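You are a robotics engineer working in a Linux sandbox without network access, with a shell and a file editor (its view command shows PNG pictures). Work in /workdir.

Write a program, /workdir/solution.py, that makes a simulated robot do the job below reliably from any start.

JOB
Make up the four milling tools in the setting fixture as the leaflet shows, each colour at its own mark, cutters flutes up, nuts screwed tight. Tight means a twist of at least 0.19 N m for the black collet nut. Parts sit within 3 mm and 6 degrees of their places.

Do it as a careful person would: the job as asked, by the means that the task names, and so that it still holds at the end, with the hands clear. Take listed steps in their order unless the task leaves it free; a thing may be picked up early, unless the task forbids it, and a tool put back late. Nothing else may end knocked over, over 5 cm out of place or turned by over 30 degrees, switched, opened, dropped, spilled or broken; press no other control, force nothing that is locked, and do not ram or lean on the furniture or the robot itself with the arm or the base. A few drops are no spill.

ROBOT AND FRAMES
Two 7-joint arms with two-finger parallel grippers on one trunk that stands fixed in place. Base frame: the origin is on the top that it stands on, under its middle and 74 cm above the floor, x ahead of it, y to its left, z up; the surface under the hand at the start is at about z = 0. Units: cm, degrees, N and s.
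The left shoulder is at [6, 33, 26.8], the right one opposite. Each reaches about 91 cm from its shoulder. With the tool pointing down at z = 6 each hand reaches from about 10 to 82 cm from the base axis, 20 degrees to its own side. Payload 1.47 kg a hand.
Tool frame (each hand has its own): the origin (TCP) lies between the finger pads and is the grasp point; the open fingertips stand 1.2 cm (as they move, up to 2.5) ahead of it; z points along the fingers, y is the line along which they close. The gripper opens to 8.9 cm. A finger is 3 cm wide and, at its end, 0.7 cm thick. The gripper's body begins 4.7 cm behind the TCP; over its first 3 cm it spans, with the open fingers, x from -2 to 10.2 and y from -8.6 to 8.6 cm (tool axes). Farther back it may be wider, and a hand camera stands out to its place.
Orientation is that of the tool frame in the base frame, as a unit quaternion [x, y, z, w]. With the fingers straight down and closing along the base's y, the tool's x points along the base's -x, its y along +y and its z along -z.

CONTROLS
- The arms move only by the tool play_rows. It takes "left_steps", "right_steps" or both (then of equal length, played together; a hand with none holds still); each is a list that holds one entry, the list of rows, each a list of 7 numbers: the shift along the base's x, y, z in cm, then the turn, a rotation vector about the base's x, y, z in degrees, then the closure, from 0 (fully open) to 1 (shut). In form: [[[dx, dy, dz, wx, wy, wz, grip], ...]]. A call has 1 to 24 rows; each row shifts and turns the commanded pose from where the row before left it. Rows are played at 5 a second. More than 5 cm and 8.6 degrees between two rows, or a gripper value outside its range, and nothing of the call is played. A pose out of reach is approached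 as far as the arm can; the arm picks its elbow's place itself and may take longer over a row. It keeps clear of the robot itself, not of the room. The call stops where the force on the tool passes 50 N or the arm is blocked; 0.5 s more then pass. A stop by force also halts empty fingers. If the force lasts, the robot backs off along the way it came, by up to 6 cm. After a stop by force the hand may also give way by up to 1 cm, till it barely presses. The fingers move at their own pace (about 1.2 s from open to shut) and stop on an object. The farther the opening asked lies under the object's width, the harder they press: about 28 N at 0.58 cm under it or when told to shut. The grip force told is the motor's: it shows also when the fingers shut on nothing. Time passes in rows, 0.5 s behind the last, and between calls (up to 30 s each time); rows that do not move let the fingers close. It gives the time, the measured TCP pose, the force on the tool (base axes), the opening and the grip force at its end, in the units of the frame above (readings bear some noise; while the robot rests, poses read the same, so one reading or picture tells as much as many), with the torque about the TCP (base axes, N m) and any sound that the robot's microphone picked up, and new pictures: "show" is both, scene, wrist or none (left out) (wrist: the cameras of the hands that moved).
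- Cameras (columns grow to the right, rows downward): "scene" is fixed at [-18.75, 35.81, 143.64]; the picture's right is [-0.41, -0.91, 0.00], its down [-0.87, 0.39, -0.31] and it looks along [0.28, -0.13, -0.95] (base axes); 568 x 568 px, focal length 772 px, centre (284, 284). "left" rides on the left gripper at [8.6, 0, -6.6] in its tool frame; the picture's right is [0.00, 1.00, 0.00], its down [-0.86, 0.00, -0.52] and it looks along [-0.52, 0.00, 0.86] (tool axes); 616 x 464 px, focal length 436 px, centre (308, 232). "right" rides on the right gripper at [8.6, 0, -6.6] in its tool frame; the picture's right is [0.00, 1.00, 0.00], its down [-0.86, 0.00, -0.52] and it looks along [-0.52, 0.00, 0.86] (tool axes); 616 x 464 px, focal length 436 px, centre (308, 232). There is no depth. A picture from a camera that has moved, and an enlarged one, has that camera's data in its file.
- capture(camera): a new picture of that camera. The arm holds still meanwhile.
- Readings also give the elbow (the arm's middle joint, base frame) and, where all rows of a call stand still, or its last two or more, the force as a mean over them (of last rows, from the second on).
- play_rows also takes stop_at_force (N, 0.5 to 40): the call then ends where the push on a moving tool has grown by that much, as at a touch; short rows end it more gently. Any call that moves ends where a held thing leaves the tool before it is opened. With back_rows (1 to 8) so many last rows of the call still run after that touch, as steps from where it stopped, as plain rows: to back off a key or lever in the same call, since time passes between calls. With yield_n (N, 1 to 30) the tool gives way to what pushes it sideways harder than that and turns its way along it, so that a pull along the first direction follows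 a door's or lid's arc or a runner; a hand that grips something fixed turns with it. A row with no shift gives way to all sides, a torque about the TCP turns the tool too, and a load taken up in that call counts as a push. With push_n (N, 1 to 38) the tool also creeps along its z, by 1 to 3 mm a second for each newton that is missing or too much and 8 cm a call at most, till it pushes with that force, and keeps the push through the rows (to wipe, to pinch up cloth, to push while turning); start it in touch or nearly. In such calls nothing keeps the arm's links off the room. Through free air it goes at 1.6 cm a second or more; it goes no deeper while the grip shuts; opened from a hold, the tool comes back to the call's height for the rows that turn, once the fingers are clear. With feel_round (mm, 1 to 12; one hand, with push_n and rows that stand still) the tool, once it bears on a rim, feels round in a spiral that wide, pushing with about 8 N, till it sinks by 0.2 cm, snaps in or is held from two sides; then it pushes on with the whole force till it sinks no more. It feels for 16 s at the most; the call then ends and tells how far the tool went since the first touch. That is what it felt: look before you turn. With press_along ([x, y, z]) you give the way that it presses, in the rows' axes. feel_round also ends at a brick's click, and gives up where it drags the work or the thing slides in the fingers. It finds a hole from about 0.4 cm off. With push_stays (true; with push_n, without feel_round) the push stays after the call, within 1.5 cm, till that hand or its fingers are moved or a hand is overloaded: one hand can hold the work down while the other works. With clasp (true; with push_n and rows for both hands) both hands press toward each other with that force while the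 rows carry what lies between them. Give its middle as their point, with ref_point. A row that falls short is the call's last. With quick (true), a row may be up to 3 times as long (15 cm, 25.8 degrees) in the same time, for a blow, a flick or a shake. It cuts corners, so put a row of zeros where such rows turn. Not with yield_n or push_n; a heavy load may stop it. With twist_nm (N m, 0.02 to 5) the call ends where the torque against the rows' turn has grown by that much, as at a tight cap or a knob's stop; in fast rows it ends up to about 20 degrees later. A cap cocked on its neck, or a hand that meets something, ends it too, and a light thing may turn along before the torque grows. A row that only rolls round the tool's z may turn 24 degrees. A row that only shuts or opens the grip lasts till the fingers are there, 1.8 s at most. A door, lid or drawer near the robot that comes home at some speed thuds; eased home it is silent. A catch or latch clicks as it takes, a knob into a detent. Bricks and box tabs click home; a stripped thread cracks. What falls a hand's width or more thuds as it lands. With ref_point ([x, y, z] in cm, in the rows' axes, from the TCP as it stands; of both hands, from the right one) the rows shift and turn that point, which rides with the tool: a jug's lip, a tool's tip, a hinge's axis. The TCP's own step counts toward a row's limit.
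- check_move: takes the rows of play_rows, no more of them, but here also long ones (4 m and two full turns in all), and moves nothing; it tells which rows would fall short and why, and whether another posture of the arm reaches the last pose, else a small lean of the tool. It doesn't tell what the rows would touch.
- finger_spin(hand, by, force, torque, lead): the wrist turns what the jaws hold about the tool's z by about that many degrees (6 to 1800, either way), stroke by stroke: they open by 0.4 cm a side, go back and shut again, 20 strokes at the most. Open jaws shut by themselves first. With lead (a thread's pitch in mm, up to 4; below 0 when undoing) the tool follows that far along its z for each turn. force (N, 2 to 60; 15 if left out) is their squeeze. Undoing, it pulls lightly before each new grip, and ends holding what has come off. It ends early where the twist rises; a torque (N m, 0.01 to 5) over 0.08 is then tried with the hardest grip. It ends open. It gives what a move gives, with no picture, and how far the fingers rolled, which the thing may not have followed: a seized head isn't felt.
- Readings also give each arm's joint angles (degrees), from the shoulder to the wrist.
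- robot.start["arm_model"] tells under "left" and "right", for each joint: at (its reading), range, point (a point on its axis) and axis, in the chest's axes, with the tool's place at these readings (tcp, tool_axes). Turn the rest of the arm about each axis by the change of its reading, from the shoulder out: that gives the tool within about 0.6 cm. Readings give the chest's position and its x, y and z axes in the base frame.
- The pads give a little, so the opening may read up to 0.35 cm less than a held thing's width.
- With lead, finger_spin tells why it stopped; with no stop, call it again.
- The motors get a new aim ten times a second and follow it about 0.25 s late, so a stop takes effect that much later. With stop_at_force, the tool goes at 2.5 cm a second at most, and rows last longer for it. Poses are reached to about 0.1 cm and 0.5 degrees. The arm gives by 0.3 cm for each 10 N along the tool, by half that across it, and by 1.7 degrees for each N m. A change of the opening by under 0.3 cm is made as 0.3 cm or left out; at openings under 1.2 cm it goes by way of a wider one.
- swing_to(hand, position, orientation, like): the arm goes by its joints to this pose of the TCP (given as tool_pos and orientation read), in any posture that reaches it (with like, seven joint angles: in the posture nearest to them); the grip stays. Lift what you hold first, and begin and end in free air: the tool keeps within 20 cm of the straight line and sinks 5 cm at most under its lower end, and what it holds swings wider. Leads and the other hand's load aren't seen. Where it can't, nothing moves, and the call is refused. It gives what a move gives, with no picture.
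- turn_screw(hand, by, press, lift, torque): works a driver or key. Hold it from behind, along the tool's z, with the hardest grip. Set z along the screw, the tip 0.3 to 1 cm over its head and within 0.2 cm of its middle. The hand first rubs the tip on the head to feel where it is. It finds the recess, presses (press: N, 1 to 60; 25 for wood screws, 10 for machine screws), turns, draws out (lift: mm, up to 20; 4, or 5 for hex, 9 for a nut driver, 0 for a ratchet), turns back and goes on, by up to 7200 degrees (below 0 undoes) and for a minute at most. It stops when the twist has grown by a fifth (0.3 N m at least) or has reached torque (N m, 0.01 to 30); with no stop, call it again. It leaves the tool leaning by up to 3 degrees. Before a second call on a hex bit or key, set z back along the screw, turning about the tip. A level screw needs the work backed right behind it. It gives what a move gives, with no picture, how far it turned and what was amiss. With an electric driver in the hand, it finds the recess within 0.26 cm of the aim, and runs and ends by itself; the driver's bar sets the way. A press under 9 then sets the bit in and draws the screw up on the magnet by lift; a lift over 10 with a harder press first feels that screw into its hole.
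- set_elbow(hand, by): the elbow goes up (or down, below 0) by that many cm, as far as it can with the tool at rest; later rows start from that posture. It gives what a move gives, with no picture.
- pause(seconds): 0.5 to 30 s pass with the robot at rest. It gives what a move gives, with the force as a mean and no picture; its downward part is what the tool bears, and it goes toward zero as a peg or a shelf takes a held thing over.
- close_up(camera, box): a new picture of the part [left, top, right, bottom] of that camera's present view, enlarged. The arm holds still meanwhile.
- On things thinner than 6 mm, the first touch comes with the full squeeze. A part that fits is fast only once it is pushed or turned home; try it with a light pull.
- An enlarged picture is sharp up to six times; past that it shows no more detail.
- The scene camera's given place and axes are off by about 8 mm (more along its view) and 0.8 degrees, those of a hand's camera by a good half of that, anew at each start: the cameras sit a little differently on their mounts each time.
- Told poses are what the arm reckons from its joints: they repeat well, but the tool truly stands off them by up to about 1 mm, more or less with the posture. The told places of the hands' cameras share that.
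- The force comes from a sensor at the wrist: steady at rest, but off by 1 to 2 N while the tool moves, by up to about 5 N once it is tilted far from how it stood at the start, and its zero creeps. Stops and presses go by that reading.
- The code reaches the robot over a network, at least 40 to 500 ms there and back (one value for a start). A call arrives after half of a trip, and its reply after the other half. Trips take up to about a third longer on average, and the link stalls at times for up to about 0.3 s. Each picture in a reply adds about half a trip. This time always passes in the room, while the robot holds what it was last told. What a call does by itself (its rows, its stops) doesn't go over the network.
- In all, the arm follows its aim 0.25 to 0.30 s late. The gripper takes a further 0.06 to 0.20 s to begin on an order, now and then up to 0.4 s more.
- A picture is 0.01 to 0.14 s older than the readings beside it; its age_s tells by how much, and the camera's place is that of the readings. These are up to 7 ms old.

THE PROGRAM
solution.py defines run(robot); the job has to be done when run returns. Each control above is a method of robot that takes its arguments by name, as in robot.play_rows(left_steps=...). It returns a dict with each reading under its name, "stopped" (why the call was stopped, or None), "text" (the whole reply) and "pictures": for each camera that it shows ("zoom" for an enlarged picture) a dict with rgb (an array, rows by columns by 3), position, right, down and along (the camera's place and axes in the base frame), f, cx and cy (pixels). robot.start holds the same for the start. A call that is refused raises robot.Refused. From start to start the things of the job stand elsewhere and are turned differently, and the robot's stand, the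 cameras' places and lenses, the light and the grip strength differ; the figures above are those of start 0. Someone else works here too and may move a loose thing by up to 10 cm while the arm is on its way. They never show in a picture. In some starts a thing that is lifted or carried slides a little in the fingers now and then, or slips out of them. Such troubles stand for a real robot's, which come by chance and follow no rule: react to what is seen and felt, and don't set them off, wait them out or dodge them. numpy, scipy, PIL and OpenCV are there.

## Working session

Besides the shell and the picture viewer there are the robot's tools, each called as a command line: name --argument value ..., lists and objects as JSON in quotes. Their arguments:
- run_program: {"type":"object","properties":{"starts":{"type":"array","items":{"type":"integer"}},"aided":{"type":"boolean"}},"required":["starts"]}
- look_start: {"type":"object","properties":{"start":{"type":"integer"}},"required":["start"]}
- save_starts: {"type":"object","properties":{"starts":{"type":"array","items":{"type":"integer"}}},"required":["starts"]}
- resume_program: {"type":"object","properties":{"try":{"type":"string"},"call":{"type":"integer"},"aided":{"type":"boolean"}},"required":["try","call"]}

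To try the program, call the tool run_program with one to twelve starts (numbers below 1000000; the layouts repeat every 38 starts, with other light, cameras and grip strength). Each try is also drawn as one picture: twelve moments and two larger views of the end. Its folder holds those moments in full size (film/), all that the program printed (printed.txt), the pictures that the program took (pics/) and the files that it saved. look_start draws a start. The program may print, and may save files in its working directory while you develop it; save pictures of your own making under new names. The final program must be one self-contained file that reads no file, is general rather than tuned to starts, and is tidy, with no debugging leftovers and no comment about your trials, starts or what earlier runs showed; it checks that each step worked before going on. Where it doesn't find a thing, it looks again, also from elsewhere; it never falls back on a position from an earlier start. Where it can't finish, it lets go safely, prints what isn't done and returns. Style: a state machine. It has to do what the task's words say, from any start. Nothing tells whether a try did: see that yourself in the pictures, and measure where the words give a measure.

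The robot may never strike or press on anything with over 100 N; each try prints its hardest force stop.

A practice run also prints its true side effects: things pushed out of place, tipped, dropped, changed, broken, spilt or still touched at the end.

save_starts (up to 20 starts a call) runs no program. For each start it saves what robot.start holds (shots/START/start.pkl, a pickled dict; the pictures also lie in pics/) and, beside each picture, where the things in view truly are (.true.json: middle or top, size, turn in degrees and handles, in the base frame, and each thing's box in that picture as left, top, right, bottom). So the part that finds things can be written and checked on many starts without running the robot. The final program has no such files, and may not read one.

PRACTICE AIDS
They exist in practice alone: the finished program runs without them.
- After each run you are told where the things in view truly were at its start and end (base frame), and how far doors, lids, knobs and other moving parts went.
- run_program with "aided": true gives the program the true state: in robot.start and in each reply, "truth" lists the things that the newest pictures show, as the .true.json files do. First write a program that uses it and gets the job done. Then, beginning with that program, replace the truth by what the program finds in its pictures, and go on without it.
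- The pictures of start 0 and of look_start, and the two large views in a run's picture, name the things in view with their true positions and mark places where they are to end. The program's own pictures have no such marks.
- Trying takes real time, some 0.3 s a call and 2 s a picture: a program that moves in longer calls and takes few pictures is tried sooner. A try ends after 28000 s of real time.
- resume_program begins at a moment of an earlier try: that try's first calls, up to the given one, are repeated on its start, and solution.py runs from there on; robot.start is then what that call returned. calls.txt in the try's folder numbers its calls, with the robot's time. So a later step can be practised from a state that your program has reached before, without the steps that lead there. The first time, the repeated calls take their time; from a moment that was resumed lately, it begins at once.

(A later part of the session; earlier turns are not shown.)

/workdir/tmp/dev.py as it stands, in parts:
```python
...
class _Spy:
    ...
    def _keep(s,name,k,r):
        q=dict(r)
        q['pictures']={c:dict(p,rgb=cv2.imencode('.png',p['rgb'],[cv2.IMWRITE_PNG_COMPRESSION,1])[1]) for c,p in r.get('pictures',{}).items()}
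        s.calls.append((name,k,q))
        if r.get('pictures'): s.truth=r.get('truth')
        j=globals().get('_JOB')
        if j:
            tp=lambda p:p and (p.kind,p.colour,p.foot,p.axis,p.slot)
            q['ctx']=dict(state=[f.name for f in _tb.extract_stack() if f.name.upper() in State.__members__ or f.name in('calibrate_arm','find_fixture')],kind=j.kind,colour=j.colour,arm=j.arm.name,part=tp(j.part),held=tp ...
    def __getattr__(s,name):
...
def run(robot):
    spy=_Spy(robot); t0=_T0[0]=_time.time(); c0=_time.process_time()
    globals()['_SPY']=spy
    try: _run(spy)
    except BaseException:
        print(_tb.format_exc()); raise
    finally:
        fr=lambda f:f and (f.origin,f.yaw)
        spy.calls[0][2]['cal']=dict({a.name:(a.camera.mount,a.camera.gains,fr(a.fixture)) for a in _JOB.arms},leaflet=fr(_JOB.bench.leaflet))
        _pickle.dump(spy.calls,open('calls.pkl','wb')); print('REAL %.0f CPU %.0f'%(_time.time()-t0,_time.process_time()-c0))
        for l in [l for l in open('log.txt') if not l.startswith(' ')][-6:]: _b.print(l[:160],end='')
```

```bash
cd /workdir && sed -i 's/part=tp(j.part)/part=tp(j.plan and j.plan.grip.part)/; s/print(_tb.format_exc()); raise/print(_tb.format_exc()[-1500:]); print("CRASH")/' tmp/dev.py && cat src/30_vision.py
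```

```text
# ---------------------------------------------------------------- pictures

# The middle and the spread of each paint's hue, and its least saturation.
PAINTS = {"red": (-2, 18, 0.38), "yellow": (48, 14, 0.45), "green": (113, 53, 0.17), "blue": (245, 45, 0.18)}


class Camera:
    """What is learnt about a hand camera: its offset on the mount and its colour cast."""

    def __init__(self):
        self.mount = np.zeros(6)
        self.gains = np.ones(3, np.float32)


class View:
    """A picture of a hand camera together with the pose of that hand."""

    def __init__(self, picture, camera, tcp, opening):
        self.rgb, self.camera, self.opening = picture["rgb"], camera, opening
        self.focal, self.centre = picture["f"], np.array([picture["cx"], picture["cy"]])
        told = np.column_stack([picture[key] for key in ("right", "down", "along")])
        self.pose = Pose(tcp, Rotation.from_matrix(told).as_matrix() @ CAMERA_AXES.T)
        self.size = np.array(self.rgb.shape[1::-1])
        self.refresh()

    def refresh(self):
        """Takes over the camera's present calibration."""
        self.remount(self.camera.mount)
        self._masks = {}

    def remount(self, mount):
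        self.eye = self.pose.position + self.pose.axes @ (CAMERA_PLACE + mount[:3])
        self.axes = self.pose.axes @ turn(mount[3:]) @ CAMERA_AXES

    def project(self, points):
        local = (points - self.eye) @ self.axes
        return self.centre + self.focal * local[..., :2] / np.maximum(local[..., 2:], 0.5)

    def project_edge(self, points, tangents):
        """Pixels and normals in the picture."""
        pixels = self.project(points)
        return pixels, unit(self.project(points + 0.01 * tangents) - pixels)[..., ::-1] * [1, -1]

    def ray(self, pixel):
        return self.axes @ np.append((pixel - self.centre) / self.focal, 1.0)

    def on_level(self, pixel, z):
        ray = self.ray(pixel)
        return self.eye + ray * (z - self.eye[2]) / min(ray[2], -0.05)

    def scale_at(self, point):
        """Pixels to the cm."""
        return self.focal / max((point - self.eye) @ self.axes[:, 2], 0.5)

    def blank(self):
        return np.zeros(self.rgb.shape[:2], np.uint8)

    def fill(self, canvas, points, value):
        """Draws the convex hull of points in space."""
        points = points[(points - self.eye) @ self.axes[:, 2] > 2.0]
        if len(points):
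            pixels = np.round((self.project(points) - 0.5) * 16).astype(np.int32)
            cv2.fillConvexPoly(canvas, cv2.convexHull(pixels), value, shift=4)

    def smooth(self):
        return cv2.GaussianBlur(self.rgb.astype(np.float32) * self.camera.gains, (0, 0), 0.8)

    @cached_property
    def grain(self):
        """The edges' normals as cosine and sine of the double angle, fading where there is no edge."""
        dx, dy = (cv2.Sobel(self.smooth(), cv2.CV_32F, *order, scale=1 / 8) for order in ((1, 0), (0, 1)))
        xx, xy, yy = (np.mean(term, axis=2) for term in (dx * dx, dx * dy, dy * dy))
        return np.dstack([xx - yy, 2 * xy]) / (xx + yy + 6.0)[..., None]

    def mask(self, name):
        """Where the picture shows a paint, 'black', 'pale' or 'brown', or is 'free' of the fingers."""
        if not self._masks:
            hue, saturation, value = cv2.split(cv2.cvtColor(self.smooth() / 255, cv2.COLOR_RGB2HSV))
            fingers = self.blank()
            for box in finger_boxes(self.opening):
                self.fill(fingers, self.pose.position + box_points(*box) @ self.pose.axes.T, 1)
            free = cv2.dilate(fingers, np.ones((7, 7))) == 0
            masks = {colour: (abs(wrap(hue - middle)) < spread) & (saturation > least) & (value * saturation > 0.04)
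                     for colour, (middle, spread, least) in PAINTS.items()}
            masks["yellow"] &= (hue > 37.5) | (saturation > 0.74)
            brown = (abs(hue - 28) < 14) & (saturation > 0.3) & ~masks["yellow"]
            light = np.median(value[brown & free] if (brown & free).mean() > 0.05 else value[free])
            masks["black"] = (value < 0.4 * light) | ((value < 0.8 * light) & (saturation < 0.24))
            masks["pale"] = (value > light) & (saturation < 0.27)
            masks.update(brown=brown, free=free)
            self._masks = {key: (mask & free).astype(np.uint8) for key, mask in masks.items()}
        return self._masks[name]

    def without(self, bodies, parts=()):
        """This view, blind to where it shows the given clouds of points, and to the paint of the given parts."""
        blinded, rest = copy(self), self.mask("free").copy()
        for points in bodies:
            self.fill(rest, points, 0)
        blinded._masks = {name: mask & rest for name, mask in self._masks.items()}
        for part in parts:
            rim = int(min(0.3 * self.scale_at(part.middle), 12)) + 1
            blinded._masks[part.colour] &= 1 - cv2.dilate(draw_paint(self, part), np.ones((2 * rim + 1,) * 2))
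        return blinded

    def read(self, name, points):
        """The named mask at points in space; 0 outside the picture."""
        return pick(self.mask(name), self.project(points))

    def blobs(self, name, least=6, bridge=3):
        """Centre and area of each patch of the named mask."""
        mask = cv2.morphologyEx(self.mask(name), cv2.MORPH_CLOSE, np.ones((bridge, bridge)))
        _, _, stats, centres = cv2.connectedComponentsWithStats(mask)
        return [(centre + 0.5, area) for centre, area in zip(centres[1:], stats[1:, 4]) if area >= least]


def pick(image, pixels):
    column, row = np.floor(pixels[..., 0]).astype(int), np.floor(pixels[..., 1]).astype(int)
    inside = (column >= 0) & (column < image.shape[1]) & (row >= 0) & (row < image.shape[0])
    return image[row * inside, column * inside] * inside.astype(float)


def sample(image, pixels):
    maps = np.clip(pixels - 0.5, -9, 9999).astype(np.float32)
    return cv2.remap(image, maps[..., 0], maps[..., 1], cv2.INTER_CUBIC, borderMode=cv2.BORDER_REPLICATE)


class Edges:
    """The edges that a view shows near the points of a model.

    drawn is the model's paint as the view should show it and seen is the paint that it does show.
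    Where the model's paint ends, only an edge at which the seen paint ends likewise is taken.
    """

    def __init__(self, view, points, tangents, drawn, seen, reach):
        pixels, normals = view.project_edge(points, tangents)
        offsets = np.arange(-reach - 3, reach + 3.01, 0.5)
        lines = pixels[:, None] + offsets[:, None] * normals[:, None]
        colour, paint = sample(view.smooth(), lines), pick(seen, lines)
        slope = np.linalg.norm(colour[:, 7:-5] - colour[:, 5:-7], axis=2)
        side = pick(drawn, pixels + 1.6 * normals) - pick(drawn, pixels - 1.6 * normals)
        rise = (paint[:, 12:] + paint[:, 9:-3] - paint[:, 3:-9] - paint[:, :-12]) / 2
        agrees = (side[:, None] == 0) | (rise * side[:, None] >= 0.5) | (reach <= 3)
        peak = (slope[:, 1:-1] >= slope[:, :-2]) & (slope[:, 1:-1] > slope[:, 2:]) & (slope[:, 1:-1] > 4)
        merit = slope[:, 1:-1] * peak * agrees[:, 1:-1] * np.exp(-(offsets[7:-7] / reach) ** 2)
        best, each = merit.argmax(axis=1) + 1, np.arange(len(points))
        before, top, after = (slope[each, best + step] for step in (-1, 0, 1))
        found = offsets[6:-6][best] + 0.25 * (before - after) / np.minimum(before - 2 * top + after, -1e-6)
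        in_sight = pick(view.mask("free"), pixels) > 0
        used = in_sight & (merit.max(axis=1) > 0) & ((side != 0) | (reach <= 3))
        self.view, self.expected = view, in_sight.sum()
        self.points, self.normals = points[used], normals[used]
        self.pixels = (pixels + found[:, None] * normals)[used]

    def misses(self, points):
        """How many pixels the given places of the model's points lie off their edges."""
        return ((self.view.project(points) - self.pixels) * self.normals).sum(axis=1)


def solve(misses, start, spread, tolerance):
    """Robust least squares in pixels; each unknown is drawn toward 0 by its spread."""
    def residuals(x):
        miss = misses(x)
        return np.concatenate([np.sign(miss) * tolerance * np.sqrt(np.log1p((miss / tolerance) ** 2)), x / spread])
    return least_squares(residuals, start, x_scale=spread, max_nfev=12).x


def climb(score, start, steps, halvings):
    """Pattern search for the highest score."""
    best, steps = np.array(start, float), np.diag(np.array(steps, float))
    top = score(best)
    for _ in range(halvings):
        for _ in range(12):
            trials = [best + sign * step for step in steps for sign in (-1, 1)]
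            scores = [score(trial) for trial in trials]
            if max(scores) <= top:
                break
            best, top = trials[int(np.argmax(scores))], max(scores)
        steps = steps / 2
    return best, top


# ---------------------------------------------------------------- finding parts

def draw_paint(view, part):
    """The part's paint as the view should show it."""
    shape, canvas, pieces = part.shape, view.blank(), []
    rings = part.rings(shape.profile + ((shape.length, shape.bores[1]),), 28)
    eye_height = (view.eye - part.foot) @ part.axis
    for i, ((h0, _), (h1, _)) in enumerate(zip(shape.profile, shape.profile[1:])):
        if h1 > h0:
            painted = shape.painted[0] <= h0 and h1 <= shape.painted[1]
            pieces.append((abs(np.clip(eye_height, h0, h1) - eye_height), rings[i:i + 2], painted))
    if eye_height > shape.length and part.kind == "collet":
        pieces.append((0.0, rings[-1], False))
    for _, points, painted in sorted(pieces, key=lambda piece: -piece[0]):
        view.fill(canvas, points, int(painted))
    return canvas


def overlap(view, part, reach):
    """The best agreement (0 to 1) of drawn and seen paint within reach cm, and the part shifted there.

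    The agreement is None where the view does not show enough of that place.
    """
    scale = view.scale_at(part.middle)
    slack = int(min(reach * scale, 220)) + 1
    pixel = view.project(part.middle)
    if scale > 120 or (pixel < -slack).any() or (pixel > view.size + slack).any():
        return None, part
    drawn = draw_paint(view, part)
    area = int(drawn.sum())
    if area < 12:
        return None, part
    rim = int(0.35 * scale) + 2
    left, top, width, height = cv2.boundingRect(drawn)

    def cut(image, margin):
        padded = cv2.copyMakeBorder(image, *[margin] * 4, cv2.BORDER_CONSTANT)
        return padded[top:top + height + 2 * margin, left:left + width + 2 * margin].astype(np.float32)

    template = cut(drawn, rim)
    surround = cv2.dilate(template, cv2.getStructuringElement(cv2.MORPH_ELLIPSE, (2 * rim + 1,) * 2))
    seen, free = cut(view.mask(part.colour), rim + slack), cut(view.mask("free"), rim + slack)
    both, shown, near = (cv2.matchTemplate(image, kernel, cv2.TM_CCORR)
                         for image, kernel in ((seen, template), (free, template), (seen, surround)))
    enough = shown > 0.7 * area
    if not enough.any():
        return None, part
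    agreement = enough * both / np.maximum((shown + area) / 2 + near - both, 1)
    row, column = np.unravel_index(agreement.argmax(), agreement.shape)
    place = view.on_level(pixel + [column - slack, row - slack], part.middle[2])
    return float(agreement[row, column]), part.moved(place - part.middle)


def bare_outline(view, part, others):
    """The part's outline, less what the others hide and what lies under its floor."""
    points, tangents = part.outline(view.eye)
    seen = points[:, 2] > part.floor - 0.1
    for other in others:
        seen &= ~other.hides(points, view.eye)
    seen[0] = True
    return points[seen], tangents[seen]


def part_edges(view, part, reach, others):
    return Edges(view, *bare_outline(view, part, others), draw_paint(view, part), view.mask(part.colour), reach)


def likeness(view, part, motions=np.zeros((1, 6)), others=()):
    """For each motion of the part, how well edges and paint in the view follow its outline (up to 1)."""
    points, tangents = bare_outline(view, part, others)
    pixels, normals = view.project_edge(points, tangents)
    drawn, seen = draw_paint(view, part), view.mask(part.colour)
    side = pick(drawn, pixels + 1.6 * normals) - pick(drawn, pixels - 1.6 * normals)
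    turns = Rotation.from_rotvec(-motions[:, 3:], degrees=True).as_matrix()
    pixels, normals = view.project_edge((points - part.middle) @ turns + part.middle + motions[:, None, :3], tangents @ turns)
    free, grain, (cosine, sine) = pick(view.mask("free"), pixels), sample(view.grain, pixels), normals.transpose(2, 0, 1)
    edge = grain[..., 0] * (cosine ** 2 - sine ** 2) + grain[..., 1] * 2 * sine * cosine
    paint = (pick(seen, pixels + 2.5 * normals) - pick(seen, pixels - 2.5 * normals)) * side
    edge = (edge * free).sum(axis=1) / np.maximum(free.sum(axis=1), len(side) / 2)
    paint = (paint * free).sum(axis=1) / np.maximum(free @ abs(side), 1 + abs(side).sum() / 2)
    return 0.6 * edge + 0.4 * paint


def best_motion(views, part, motions, others=()):
    """The likeness and the part after that one of the motions which suits the views best.

    A motion is a shift and a rotation vector about the part's middle.
    """
    scores = np.sqrt(np.mean([np.maximum(likeness(view, part, motions, others), 0) ** 2 for view in views], axis=0))
    best = motions[scores.argmax()]
    return scores.max(), part.moved(best[:3], turn(best[3:]), part.middle)


def level_shifts(reach, spacing=0.1):
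    return np.pad(box_points((-reach, reach), (-reach, reach), (0, 0), spacing)[::2], ((0, 0), (0, 3)))


def sightings(views, kind, colour):
    """Points where lines of sight to that paint meet, as (number of views, point), the surest first."""
    rays = [unit(np.reshape([view.ray(pixel) for pixel in seeds(view, kind, colour)], (-1, 3))) for view in views]
    heights, slack, found = np.arange(-0.8, 17, 0.15), 0.3 + 0.4 * shape_of(kind, colour).radius, []
    for view, own in zip(views, rays):
        for ray in own:
            points = view.eye + np.outer((heights - view.eye[2]) / min(ray[2], -0.05), ray)
            support = -abs(heights - 1.2) / 80
            for other, its in zip(views, rays):
                gaps = np.linalg.norm(np.cross((points - other.eye)[:, None], its), axis=2)
                support += np.exp(-(gaps.min(axis=1, initial=99) / slack) ** 2)
            found.append((support.max(), points[support.argmax()]))
    return sorted(found, key=lambda pair: -pair[0])


def find_pose(views, kind, colour, point):
    """The likeness and the pose of a part that lies anyhow, with its paint near the point."""
    shape, scatter = shape_of(kind, colour), np.random.default_rng(0).normal(size=(120, 6))
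    scatter[0] = 0
    axes = [turn(tilt * direction(yaw)) @ UP for tilt, count in ((0, 1), (28, 6), (56, 12), (85, 20), (115, 12), (180, 1))
            for yaw in np.arange(count) * 360 / count]
    rivals = [(0.0, Part(kind, colour, point + lift * UP - np.mean(shape.painted) * axis, axis))
              for axis in axes for lift in ((-0.8, 0.0, 0.8, 1.6) if abs(axis[2]) > 0.99 else (0.0,))]
    shift = 0.1 + 0.15 * shape.width / 2
    for keep, spreads in ((99, [(shift, 0), (0, 8)]), (12, [(shift, 0), (0, 6), (shift / 2, 2)]), (4, [(shift / 2, 4), (0.05, 2)])):
        rivals = rivals[:keep]
        for spread in spreads:
            rivals = [best_motion(views, part, scatter * np.repeat(spread, 3)) for _, part in rivals]
        rivals.sort(key=lambda pair: -pair[0])
    fitted = [fit_part(views, part, (0.3, 0.3, 0.3, 5, 5, 5)) for _, part in rivals]
    return max((best_motion(views, part, scatter[:1]) for part in fitted), key=lambda pair: pair[0])


def fit_part(views, part, spread, basis=np.eye(3), others=(), reaches=(3, 2, 1.5)):
    """Lays the part's outline on the edges in the views.

    spread tells how far it may shift along and turn about the axes of basis. The others may hide some of it.
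    """
    def motion(x):
        return basis @ x[:3], turn(basis @ x[3:]), part.middle

    def carry(points, x):
        shift, rotation, pivot = motion(x)
        return (points - pivot) @ rotation.T + pivot + shift

    x = np.zeros(6)
    for reach in reaches:
        shift, rotation, pivot = motion(x)
        edges = [part_edges(view, part.moved(*motion(x)), reach, others) for view in views]
        homes = [(e.points - pivot - shift) @ rotation + pivot for e in edges]
        x = solve(lambda x: np.concatenate([e.misses(carry(home, x)) for e, home in zip(edges, homes)]),
                  x, np.array(spread, float), reach / 3)
    return part.moved(*motion(x))


def find_held(view, held, hold):
    """The part in the fingers, if the view shows that it has slid or swung between them; else as it was."""
    part, axes = view.pose.to_base(replace(held, floor=0.0)), view.pose.axes
    lever = part.middle - part.at(hold)
    motions = np.array([[*(turn(swing * axes[:, 1]) @ lever - lever + slide * UP), *(swing * axes[:, 1])]
                        for swing in np.arange(-30, 30.1, 1.5) for slide in np.arange(-1.6, 1.01, 0.08)])
    moved = fit_part([view], best_motion([view], part, motions)[1], (0.15, 0.02, 0.15, 0.3, 1.5, 0.3), axes)
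    before, after = (likeness(view, rival)[0] for rival in (part, moved))
    print(" held", part, round(before, 2), round(after, 2), (view.pose.to_tool(moved).foot - held.foot).round(2), round(angle_between(part.axis, moved.axis), 1))  # DEV
    return view.pose.to_tool(moved) if after > max(before + 0.1, 0.25) else held


def evidence(views, part, reach=0.5):
    """How strongly the views together speak for the part, and its mean place in those that show it."""
    results = [(agreement, moved) for agreement, moved in (overlap(view, part, reach) for view in views)
               if agreement is not None]
    good = [moved.foot for agreement, moved in results if agreement > 0.3]
    if good:
        part = part.moved(np.median(good, axis=0) - part.foot)
    return sum(max(agreement - 0.25, -0.08) for agreement, _ in results), part


def seeds(view, kind, colour):
    """Pixels at which the view might show such a part."""
    if kind != "nut":
        widest = 1.4 + 2.2 * shape_of(kind, colour).radius
        return [centre for centre, area in view.blobs(colour) if area ** 0.5 < widest * view.scale_at(view.on_level(centre, 9.0))]
    depth = cv2.distanceTransform(cv2.morphologyEx(view.mask("black"), cv2.MORPH_CLOSE, np.ones((9, 9))), cv2.DIST_L2, 5)
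    peaks = ((depth == cv2.dilate(depth, np.ones((25, 25)))) & (depth > 5)).astype(np.uint8)
    centres = cv2.connectedComponentsWithStats(peaks)[3][1:] + 0.5
    return [centre for centre in centres
            if 0.6 < pick(depth, centre) / view.scale_at(view.on_level(centre, 1.5)) < 3.2]


def find_stored(views, kind, colour, allowed):
    """Upright parts of that kind and colour at their storage height, as (evidence, part), the surest first."""
    shape, guesses, found = shape_of(kind, colour), [], []
    for view in views:
        for pixel in seeds(view, kind, colour):
            place = view.on_level(pixel, shape.stored + np.mean(shape.painted))
            if allowed(place):
                agreement, guess = overlap(view, upright(kind, colour, place, shape.stored, shape.rack), shape.radius)
                if agreement is not None and agreement > (0.6 if kind == "nut" else 0.3):
                    guesses.append((agreement, guess))
    for _, guess in distinct(guesses, 0.5)[:14]:
        found.append(evidence(views, guess))
    return distinct(found, 3.0)


def distinct(scored, apart):
    """Of (score, part) pairs that stand close together, only the best."""
    kept = []
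    for score, part in sorted(scored, key=lambda pair: -pair[0]):
        if all(flat_distance(part.middle, other.middle) > apart for _, other in kept):
            kept.append((score, part))
    return kept


def find_slot(views, holder):
    """The holder with the direction of its drive slots, from the edges of the notches in its flange."""
    basis = np.array(holder.across(views[-1].eye))
    along, aside = (direction(np.arange(360.0) + start)[:, None, :2] @ basis for start in (0, 90))
    heights, radii = np.array(NOTCH_EDGE).T
    total, count = np.zeros((2, 360)), np.zeros((2, 360))
    for view in views:
        image, scale = view.smooth(), view.scale_at(holder.middle)
        for i, side in enumerate((-aside, aside)):
            wall = holder.at(heights) + along * np.sqrt(radii ** 2 - SLOT_WIDTH ** 2 / 4)[:, None] + side * SLOT_WIDTH / 2
            hidden = holder.hides(wall.reshape(-1, 3) + 0.03 * holder.axis, view.eye).reshape(360, -1)
            weight = scale * ~hidden * view.read("free", wall)
            notch, flange = (sample(image, view.project(wall + way * side * (0.03 + 1.2 / scale))) for way in (-1, 1))
            step = (flange - notch) / (flange + notch + 20)
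            contrast = np.clip(step[..., 2], -0.25, 0.25) + np.minimum(np.linalg.norm(step, axis=2) / 1.7, 0.25)
            total[i] += (contrast * weight).sum(axis=1)
            count[i] += weight.sum(axis=1)
    total, count = total[:, :180] + total[:, 180:], count[:, :180] + count[:, 180:]
    walls = total / np.maximum(count, 0.5 * count.max() + 1e-6)
    walls = sum(np.roll(walls, shift, axis=1) * (3 - abs(shift)) for shift in range(-2, 3))
    return replace(holder, slot=along[(walls.min(axis=0) + walls.mean(axis=0)).argmax(), 0])
```

```bash
cd /workdir && cat src/40_bench.py src/50_stock.py
```

```text
# ---------------------------------------------------------------- fixture and leaflet

PLATE_TOP, STATION_PITCH, HOLE_RADIUS = 7.8, 9.0, 1.64
PLATE = ((-5.0, 4.0), (-18.5, 18.5))
MARK = ((-4.78, -3.02), (-2.98, 2.98))
SHEET_WIDTH, SHEET_RUN, SHEET_HEIGHT, LEAFLET_DEPTH = 42.0, 18.4, 26.3, 19.3


@dataclass(frozen=True, eq=False)
class Frame:
    """A place and a heading on the bench."""
    origin: np.ndarray
    yaw: float

    def to_base(self, points):
        return np.asarray(points, float) @ turn([0, 0, self.yaw]).T + self.origin

    def to_local(self, points):
        return (np.asarray(points, float) - self.origin) @ turn([0, 0, self.yaw])

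    def changed(self, x):
        return replace(self, origin=self.origin + x[:3], yaw=self.yaw + x[3])


def rectangle(xs, ys, z):
    """Points and tangents along the sides of a level rectangle."""
    sides = [([x, y, z], [0, 1, 0]) for x in xs for y in np.arange(ys[0] + 0.3, ys[1] - 0.2, 0.6)]
    sides += [([x, y, z], [1, 0, 0]) for y in ys for x in np.arange(xs[0] + 0.25, xs[1] - 0.2, 0.3)]
    return np.array(sides, float).transpose(1, 0, 2)


def slab(xs, ys):
    """Points all over a level rectangle, closest along its sides."""
    return np.vstack([rectangle(xs, ys, 0.0)[0], box_points(xs, ys, (0, 0), 1.8)[::2]])


class Fixture(Frame):
    """Its origin is amid the four holes on the plate; y runs from blue to red, x away from the marks."""

    @staticmethod
    def offset(colour):
        return np.array([0.0, (1.5 - COLOURS.index(colour)) * STATION_PITCH, 0.0])

    @classmethod
    def mark_offset(cls, colour):
        return cls.offset(colour) + [np.mean(MARK[0]), 0, 0]

    def hole(self, colour):
        return self.to_base(self.offset(colour))

    def edges(self, view, reach, parts=()):
        """The edges of plate, holes and marks in a view, where no part hides them."""
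        spokes = direction(np.concatenate([np.arange(-48, 49, 6.0), np.arange(132, 229, 6.0)]))
        rims = [np.array([self.offset(c) + HOLE_RADIUS * spokes, np.cross(UP, spokes)]) for c in COLOURS]
        groups = {"pale": np.concatenate([rectangle(*PLATE, 0.0), *rims], axis=1)}
        for colour in COLOURS:
            groups[colour] = rectangle(*MARK, 0.04)
            groups[colour][0] += self.offset(colour)
        found = []
        for name, (points, tangents) in groups.items():
            points, drawn = self.to_base(points), view.blank()
            if name in COLOURS:
                view.fill(drawn, points, 1)
            seen = view.read("free", points) > 0
            for part in parts:
                seen &= ~part.hides(points, view.eye)
            if seen.any():
                tangents = tangents[seen] @ turn([0, 0, self.yaw]).T
                found.append(Edges(view, points[seen], tangents, drawn, view.mask(name), reach))
        return found


def find_marks(view):
    """The fixture and the pixels of its marks, if the view shows two or more of them whole."""
    marks = []
    for colour in COLOURS:
        mask = cv2.morphologyEx(view.mask(colour), cv2.MORPH_CLOSE, np.ones((7, 7)))
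        for contour in cv2.findContours(mask, cv2.RETR_EXTERNAL, cv2.CHAIN_APPROX_SIMPLE)[0]:
            if cv2.contourArea(contour) > 100:
                flat = np.array([view.on_level(p + 0.5, PLATE_TOP)[:2] for p in cv2.convexHull(contour)[:, 0]])
                centre, sides, _ = cv2.minAreaRect(flat.astype(np.float32))
                if abs(max(sides) - 5.9) < 0.55 and abs(min(sides) - 1.7) < 0.45:
                    marks.append((colour, np.append(centre, PLATE_TOP)))
    best = None, {}
    for (colour_a, a), (colour_b, b) in combinations(marks, 2):
        if colour_a != colour_b:
            yaw = heading(a - b) - 90
            fixture = Fixture(a - turn([0, 0, yaw]) @ Fixture.mark_offset(colour_a), yaw)
            fitting = {colour: view.project(place) for colour, place in marks
                       if flat_distance(place, fixture.to_base(Fixture.mark_offset(colour))) < 1.3}
            if len(fitting) > max(len(best[1]), 1):
                best = fixture, fitting
    return best


def calibrate(camera, views, fixture):
    """Fits the camera's mount and the fixture's pose to views of the empty fixture.

    Gives the fixture as this arm reckons it, and the share of its edges that fit.
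    """
    spread = np.array([0.6, 0.6, 0.6, 0.7, 0.7, 0.7, 3.0, 3.0, 0.001, 5.0])
    fixture = replace(fixture, origin=np.append(fixture.origin[:2], PLATE_TOP))

    def placed(x):
        for view in views:
            view.remount(x[:6])
        return fixture.changed(x[6:])

    def mark_misses(x):
        guess = placed(x)
        return np.ravel([view.project(guess.to_base(Fixture.mark_offset(colour))) - pixel
                         for view, colour, pixel in marks])

    def edge_misses(x):
        guess = placed(x)
        return np.concatenate([e.misses(guess.to_base(local)) for e, local in edges])

    marks = [(view, colour, pixel) for view in views for colour, pixel in find_marks(view)[1].items()]
    x = solve(mark_misses, np.zeros(10), spread, 12.0)
    for reach in (10, 6, 3, 3, 2, 1.5):
        guess = placed(x)
        edges = [(e, guess.to_local(e.points)) for view in views for e in guess.edges(view, reach)]
        x = solve(edge_misses, x, spread, reach / 3)
    share = (abs(edge_misses(x)) < 1.0).sum() / max(sum(e.expected for e, _ in edges), 200)
    camera.mount, fixture = x[:6], placed(x)
    camera.gains = plate_balance(views, fixture)
    for view in views:
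        view.refresh()
    return fixture, share


def plate_balance(views, fixture):
    """The colour gains that make the bare plate grey."""
    spots = fixture.to_base(box_points((2.2, 3.3), (-17, 17), (0, 0), 1.0))
    colours = np.vstack([sample(view.rgb, view.project(spots)[None])[0][view.read("free", spots) > 0] for view in views])
    colours = colours[(colours.max(axis=1) < 235) & (colours.min(axis=1) > 40)].astype(np.float32)
    if len(colours) < 20:
        return np.ones(3, np.float32)
    return np.clip(np.median(colours.mean(axis=1, keepdims=True) / colours, axis=0), 0.85, 1.15)


def find_leaflet(views, fixture):
    """The leaflet, which faces the fixture from behind: origin amid its front edge, x toward its back."""
    slope = unit(np.array([SHEET_RUN, 0, SHEET_HEIGHT]))
    half, length = SHEET_WIDTH / 2, np.hypot(SHEET_RUN, SHEET_HEIGHT)
    border = [(np.array([0, y, 0]), slope) for y in np.linspace(2 - half, half - 2, 16)]
    border += [(slope * up + [0, side * half, 0], np.array([0, -side, 0]))
               for side in (-1, 1) for up in np.linspace(2, length - 2, 9)]
    border, inward = np.array(border).transpose(1, 0, 2)

    def contrast(origins, yaw, gap):
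        total = 0.0
        inner, outer = (origins[:, None] + Frame(np.zeros(3), yaw).to_base(border + way * gap * inward) for way in (1, -1))
        for view in views:
            total += (view.read("pale", inner) * (view.read("free", outer) - view.read("pale", outer))
                      - 0.5 * view.read("brown", inner)).sum(axis=1)
        return total / len(border)

    places = fixture.to_base([(x, y, -PLATE_TOP) for x in np.arange(3, 36, 1.5) for y in np.arange(-24, 25, 2.0)])
    scores = {yaw: contrast(places, yaw, 1.6) for yaw in fixture.yaw + np.arange(-24, 25, 4.0)}
    yaw = max(scores, key=lambda key: scores[key].max())
    x = np.append(places[scores[yaw].argmax()][:2], yaw)
    for gap in (1.0, 0.4):
        x, score = climb(lambda x: contrast(np.array([[x[0], x[1], 0]]), x[2], gap)[0], x, (gap, gap, 2 * gap), 2)
    return Frame(np.array([x[0], x[1], 0.0]), x[2]), score


# ---------------------------------------------------------------- what stands on the bench

ARM_BASES = np.array([[6.0, 33.0, 0.0], [6.0, -33.0, 0.0]])
POLE = np.zeros(3)
SURE = {"holder": 0.35, "collet": 0.35, "cutter": 0.15, "nut": 0.45}
RACK_MARGIN = {"holder": 4.0, "collet": 2.5, "cutter": 2.5}


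def circle(centre, radius, z):
    count = int(4 * radius) + 6
    return np.array([centre[0], centre[1], z]) + radius * direction(np.arange(count) * 360 / count)


def rack_top(parts):
    """Points over the stand or block that holds these parts."""
    feet = np.array([part.foot[:2] for part in parts], np.float32)
    apart = np.linalg.norm(feet[:, None] - feet, axis=2)
    centre, sides, yaw = cv2.minAreaRect(feet[apart[apart.sum(axis=1).argmin()] < 14])
    x, y = np.array(sides) / 2 + RACK_MARGIN[parts[0].kind]
    return Frame(np.append(centre, parts[0].shape.rack), yaw).to_base(slab((-x, x), (-y, y)))


class Bench:
    """What is believed to stand where."""

    def __init__(self):
        self.fixture = self.leaflet = None
        self.loose = []     # parts that wait for their turn
        self.fitted = {}    # (kind, station's colour) -> part
        self.racks = []     # clouds of points for the stand and the blocks

    def feet(self):
        return [circle(base, 6.5, 2.0) for base in ARM_BASES] + [circle(POLE, 5.2, 4.0)]

    def plate(self):
        return [self.fixture.to_base(slab(*PLATE))] if self.fixture else []

    def sheet(self, berth=0.0):
        if not self.leaflet:
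            return []
        half = SHEET_WIDTH / 2 + berth
        points = box_points((-berth, LEAFLET_DEPTH + berth), (-half, half), (0, 0), 1.8)[::2]
        points[:, 2] = np.minimum((points[:, 0] + berth) / SHEET_RUN, 1) * SHEET_HEIGHT
        return [self.leaflet.to_base(points)]

    def parts(self):
        return [*self.loose, *self.fitted.values()]

    def obstacles(self, but=(), berth=0.0):
        parts = [part.cloud for part in self.parts() if part not in but]
        return np.vstack(self.feet() + self.plate() + self.sheet(berth) + self.racks + parts)

    def stack(self, colour):
        return [self.fitted[kind, colour] for kind in KINDS if (kind, colour) in self.fitted]

    def open_ground(self, place):
        """Whether a loose part could be there."""
        if not (-12 < place[0] < 80 and abs(place[1]) < 88) or flat_distance(place, POLE) < 5.5:
            return False
        x, y, _ = self.leaflet.to_local(place)
        under_leaflet = 1 < x < SHEET_RUN and abs(y) < SHEET_WIDTH / 2 - 1
        return not under_leaflet and all(flat_distance(place, base) > 6.5 for base in ARM_BASES)

    def open_spots(self, but):
        """A few places round the fixture that are farthest from everything, each with that distance."""
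        places = self.fixture.to_base(box_points((-18, 15), (-44, 44), (-PLATE_TOP, -PLATE_TOP), 3.0)[::2])
        obstacles, spots = self.obstacles(but).T, []
        rooms = np.array([flat_distance(obstacles, place).min() for place in places])
        for i in np.argsort(-rooms):
            if all(flat_distance(places[i], place) > 11 for place, _ in spots):
                spots.append((places[i], rooms[i]))
        return spots[:6]

    def take_stock(self, views, kind):
        """Finds the parts of a kind that stand ready."""
        bodies = self.feet() + self.plate() + self.sheet() + [part.cloud for part in self.loose]
        views, parts = [view.without(bodies) for view in views], []
        for colour, count in [("black", len(COLOURS))] if kind == "nut" else [(colour, 1) for colour in COLOURS]:
            parts += [part for score, part in find_stored(views, kind, colour, self.open_ground)[:count] if score > SURE[kind]]
        self.loose += [find_slot(views, part) if kind == "holder" else part for part in parts]
        if parts and kind in RACK_MARGIN:
            self.racks.append(rack_top(parts))

    def unexplained(self, views):
        """The views without the leaflet, the marks and the paint of the known parts."""
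        marks = self.fixture.to_base(box_points((PLATE[0][0], MARK[0][1] + 0.2), PLATE[1], (0, 0)))
        return [view.without([marks, *self.sheet(), *self.feet()], self.parts()) for view in views]

    def add(self, part):
        """Takes note of a part that has been found, and of what it stands in or lies on."""
        points, pinch = self.obstacles(but=self.loose), part.at(part.shape.holds[0])
        under = points[(flat_distance(points.T, pinch) < 1.7) & (points[:, 2] < pinch[2] - 0.2)]
        floor = under[:, 2].max(initial=0.0)
        if part.standing and abs(part.foot[2] - part.shape.stored) < 0.25:
            floor = max(floor, part.shape.rack)
        self.loose.append(replace(part, floor=floor))

    def way_out(self, part):
        """The shift that brings a part out from under the plate."""
        x, y, z = self.fixture.to_local(part.cloud).T
        (front, back), (_, end) = PLATE
        if not ((x > front - 0.2) & (x < back + 0.2) & (abs(y) < end)).any() or z.max() > 0:
            return np.zeros(3)
        return direction(self.fixture.yaw) * min(front - 0.5 - x.max(), back + 0.5 - x.min(), key=abs)

    def forget(self, part):
        self.loose = [other for other in self.loose if other is not part]
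```

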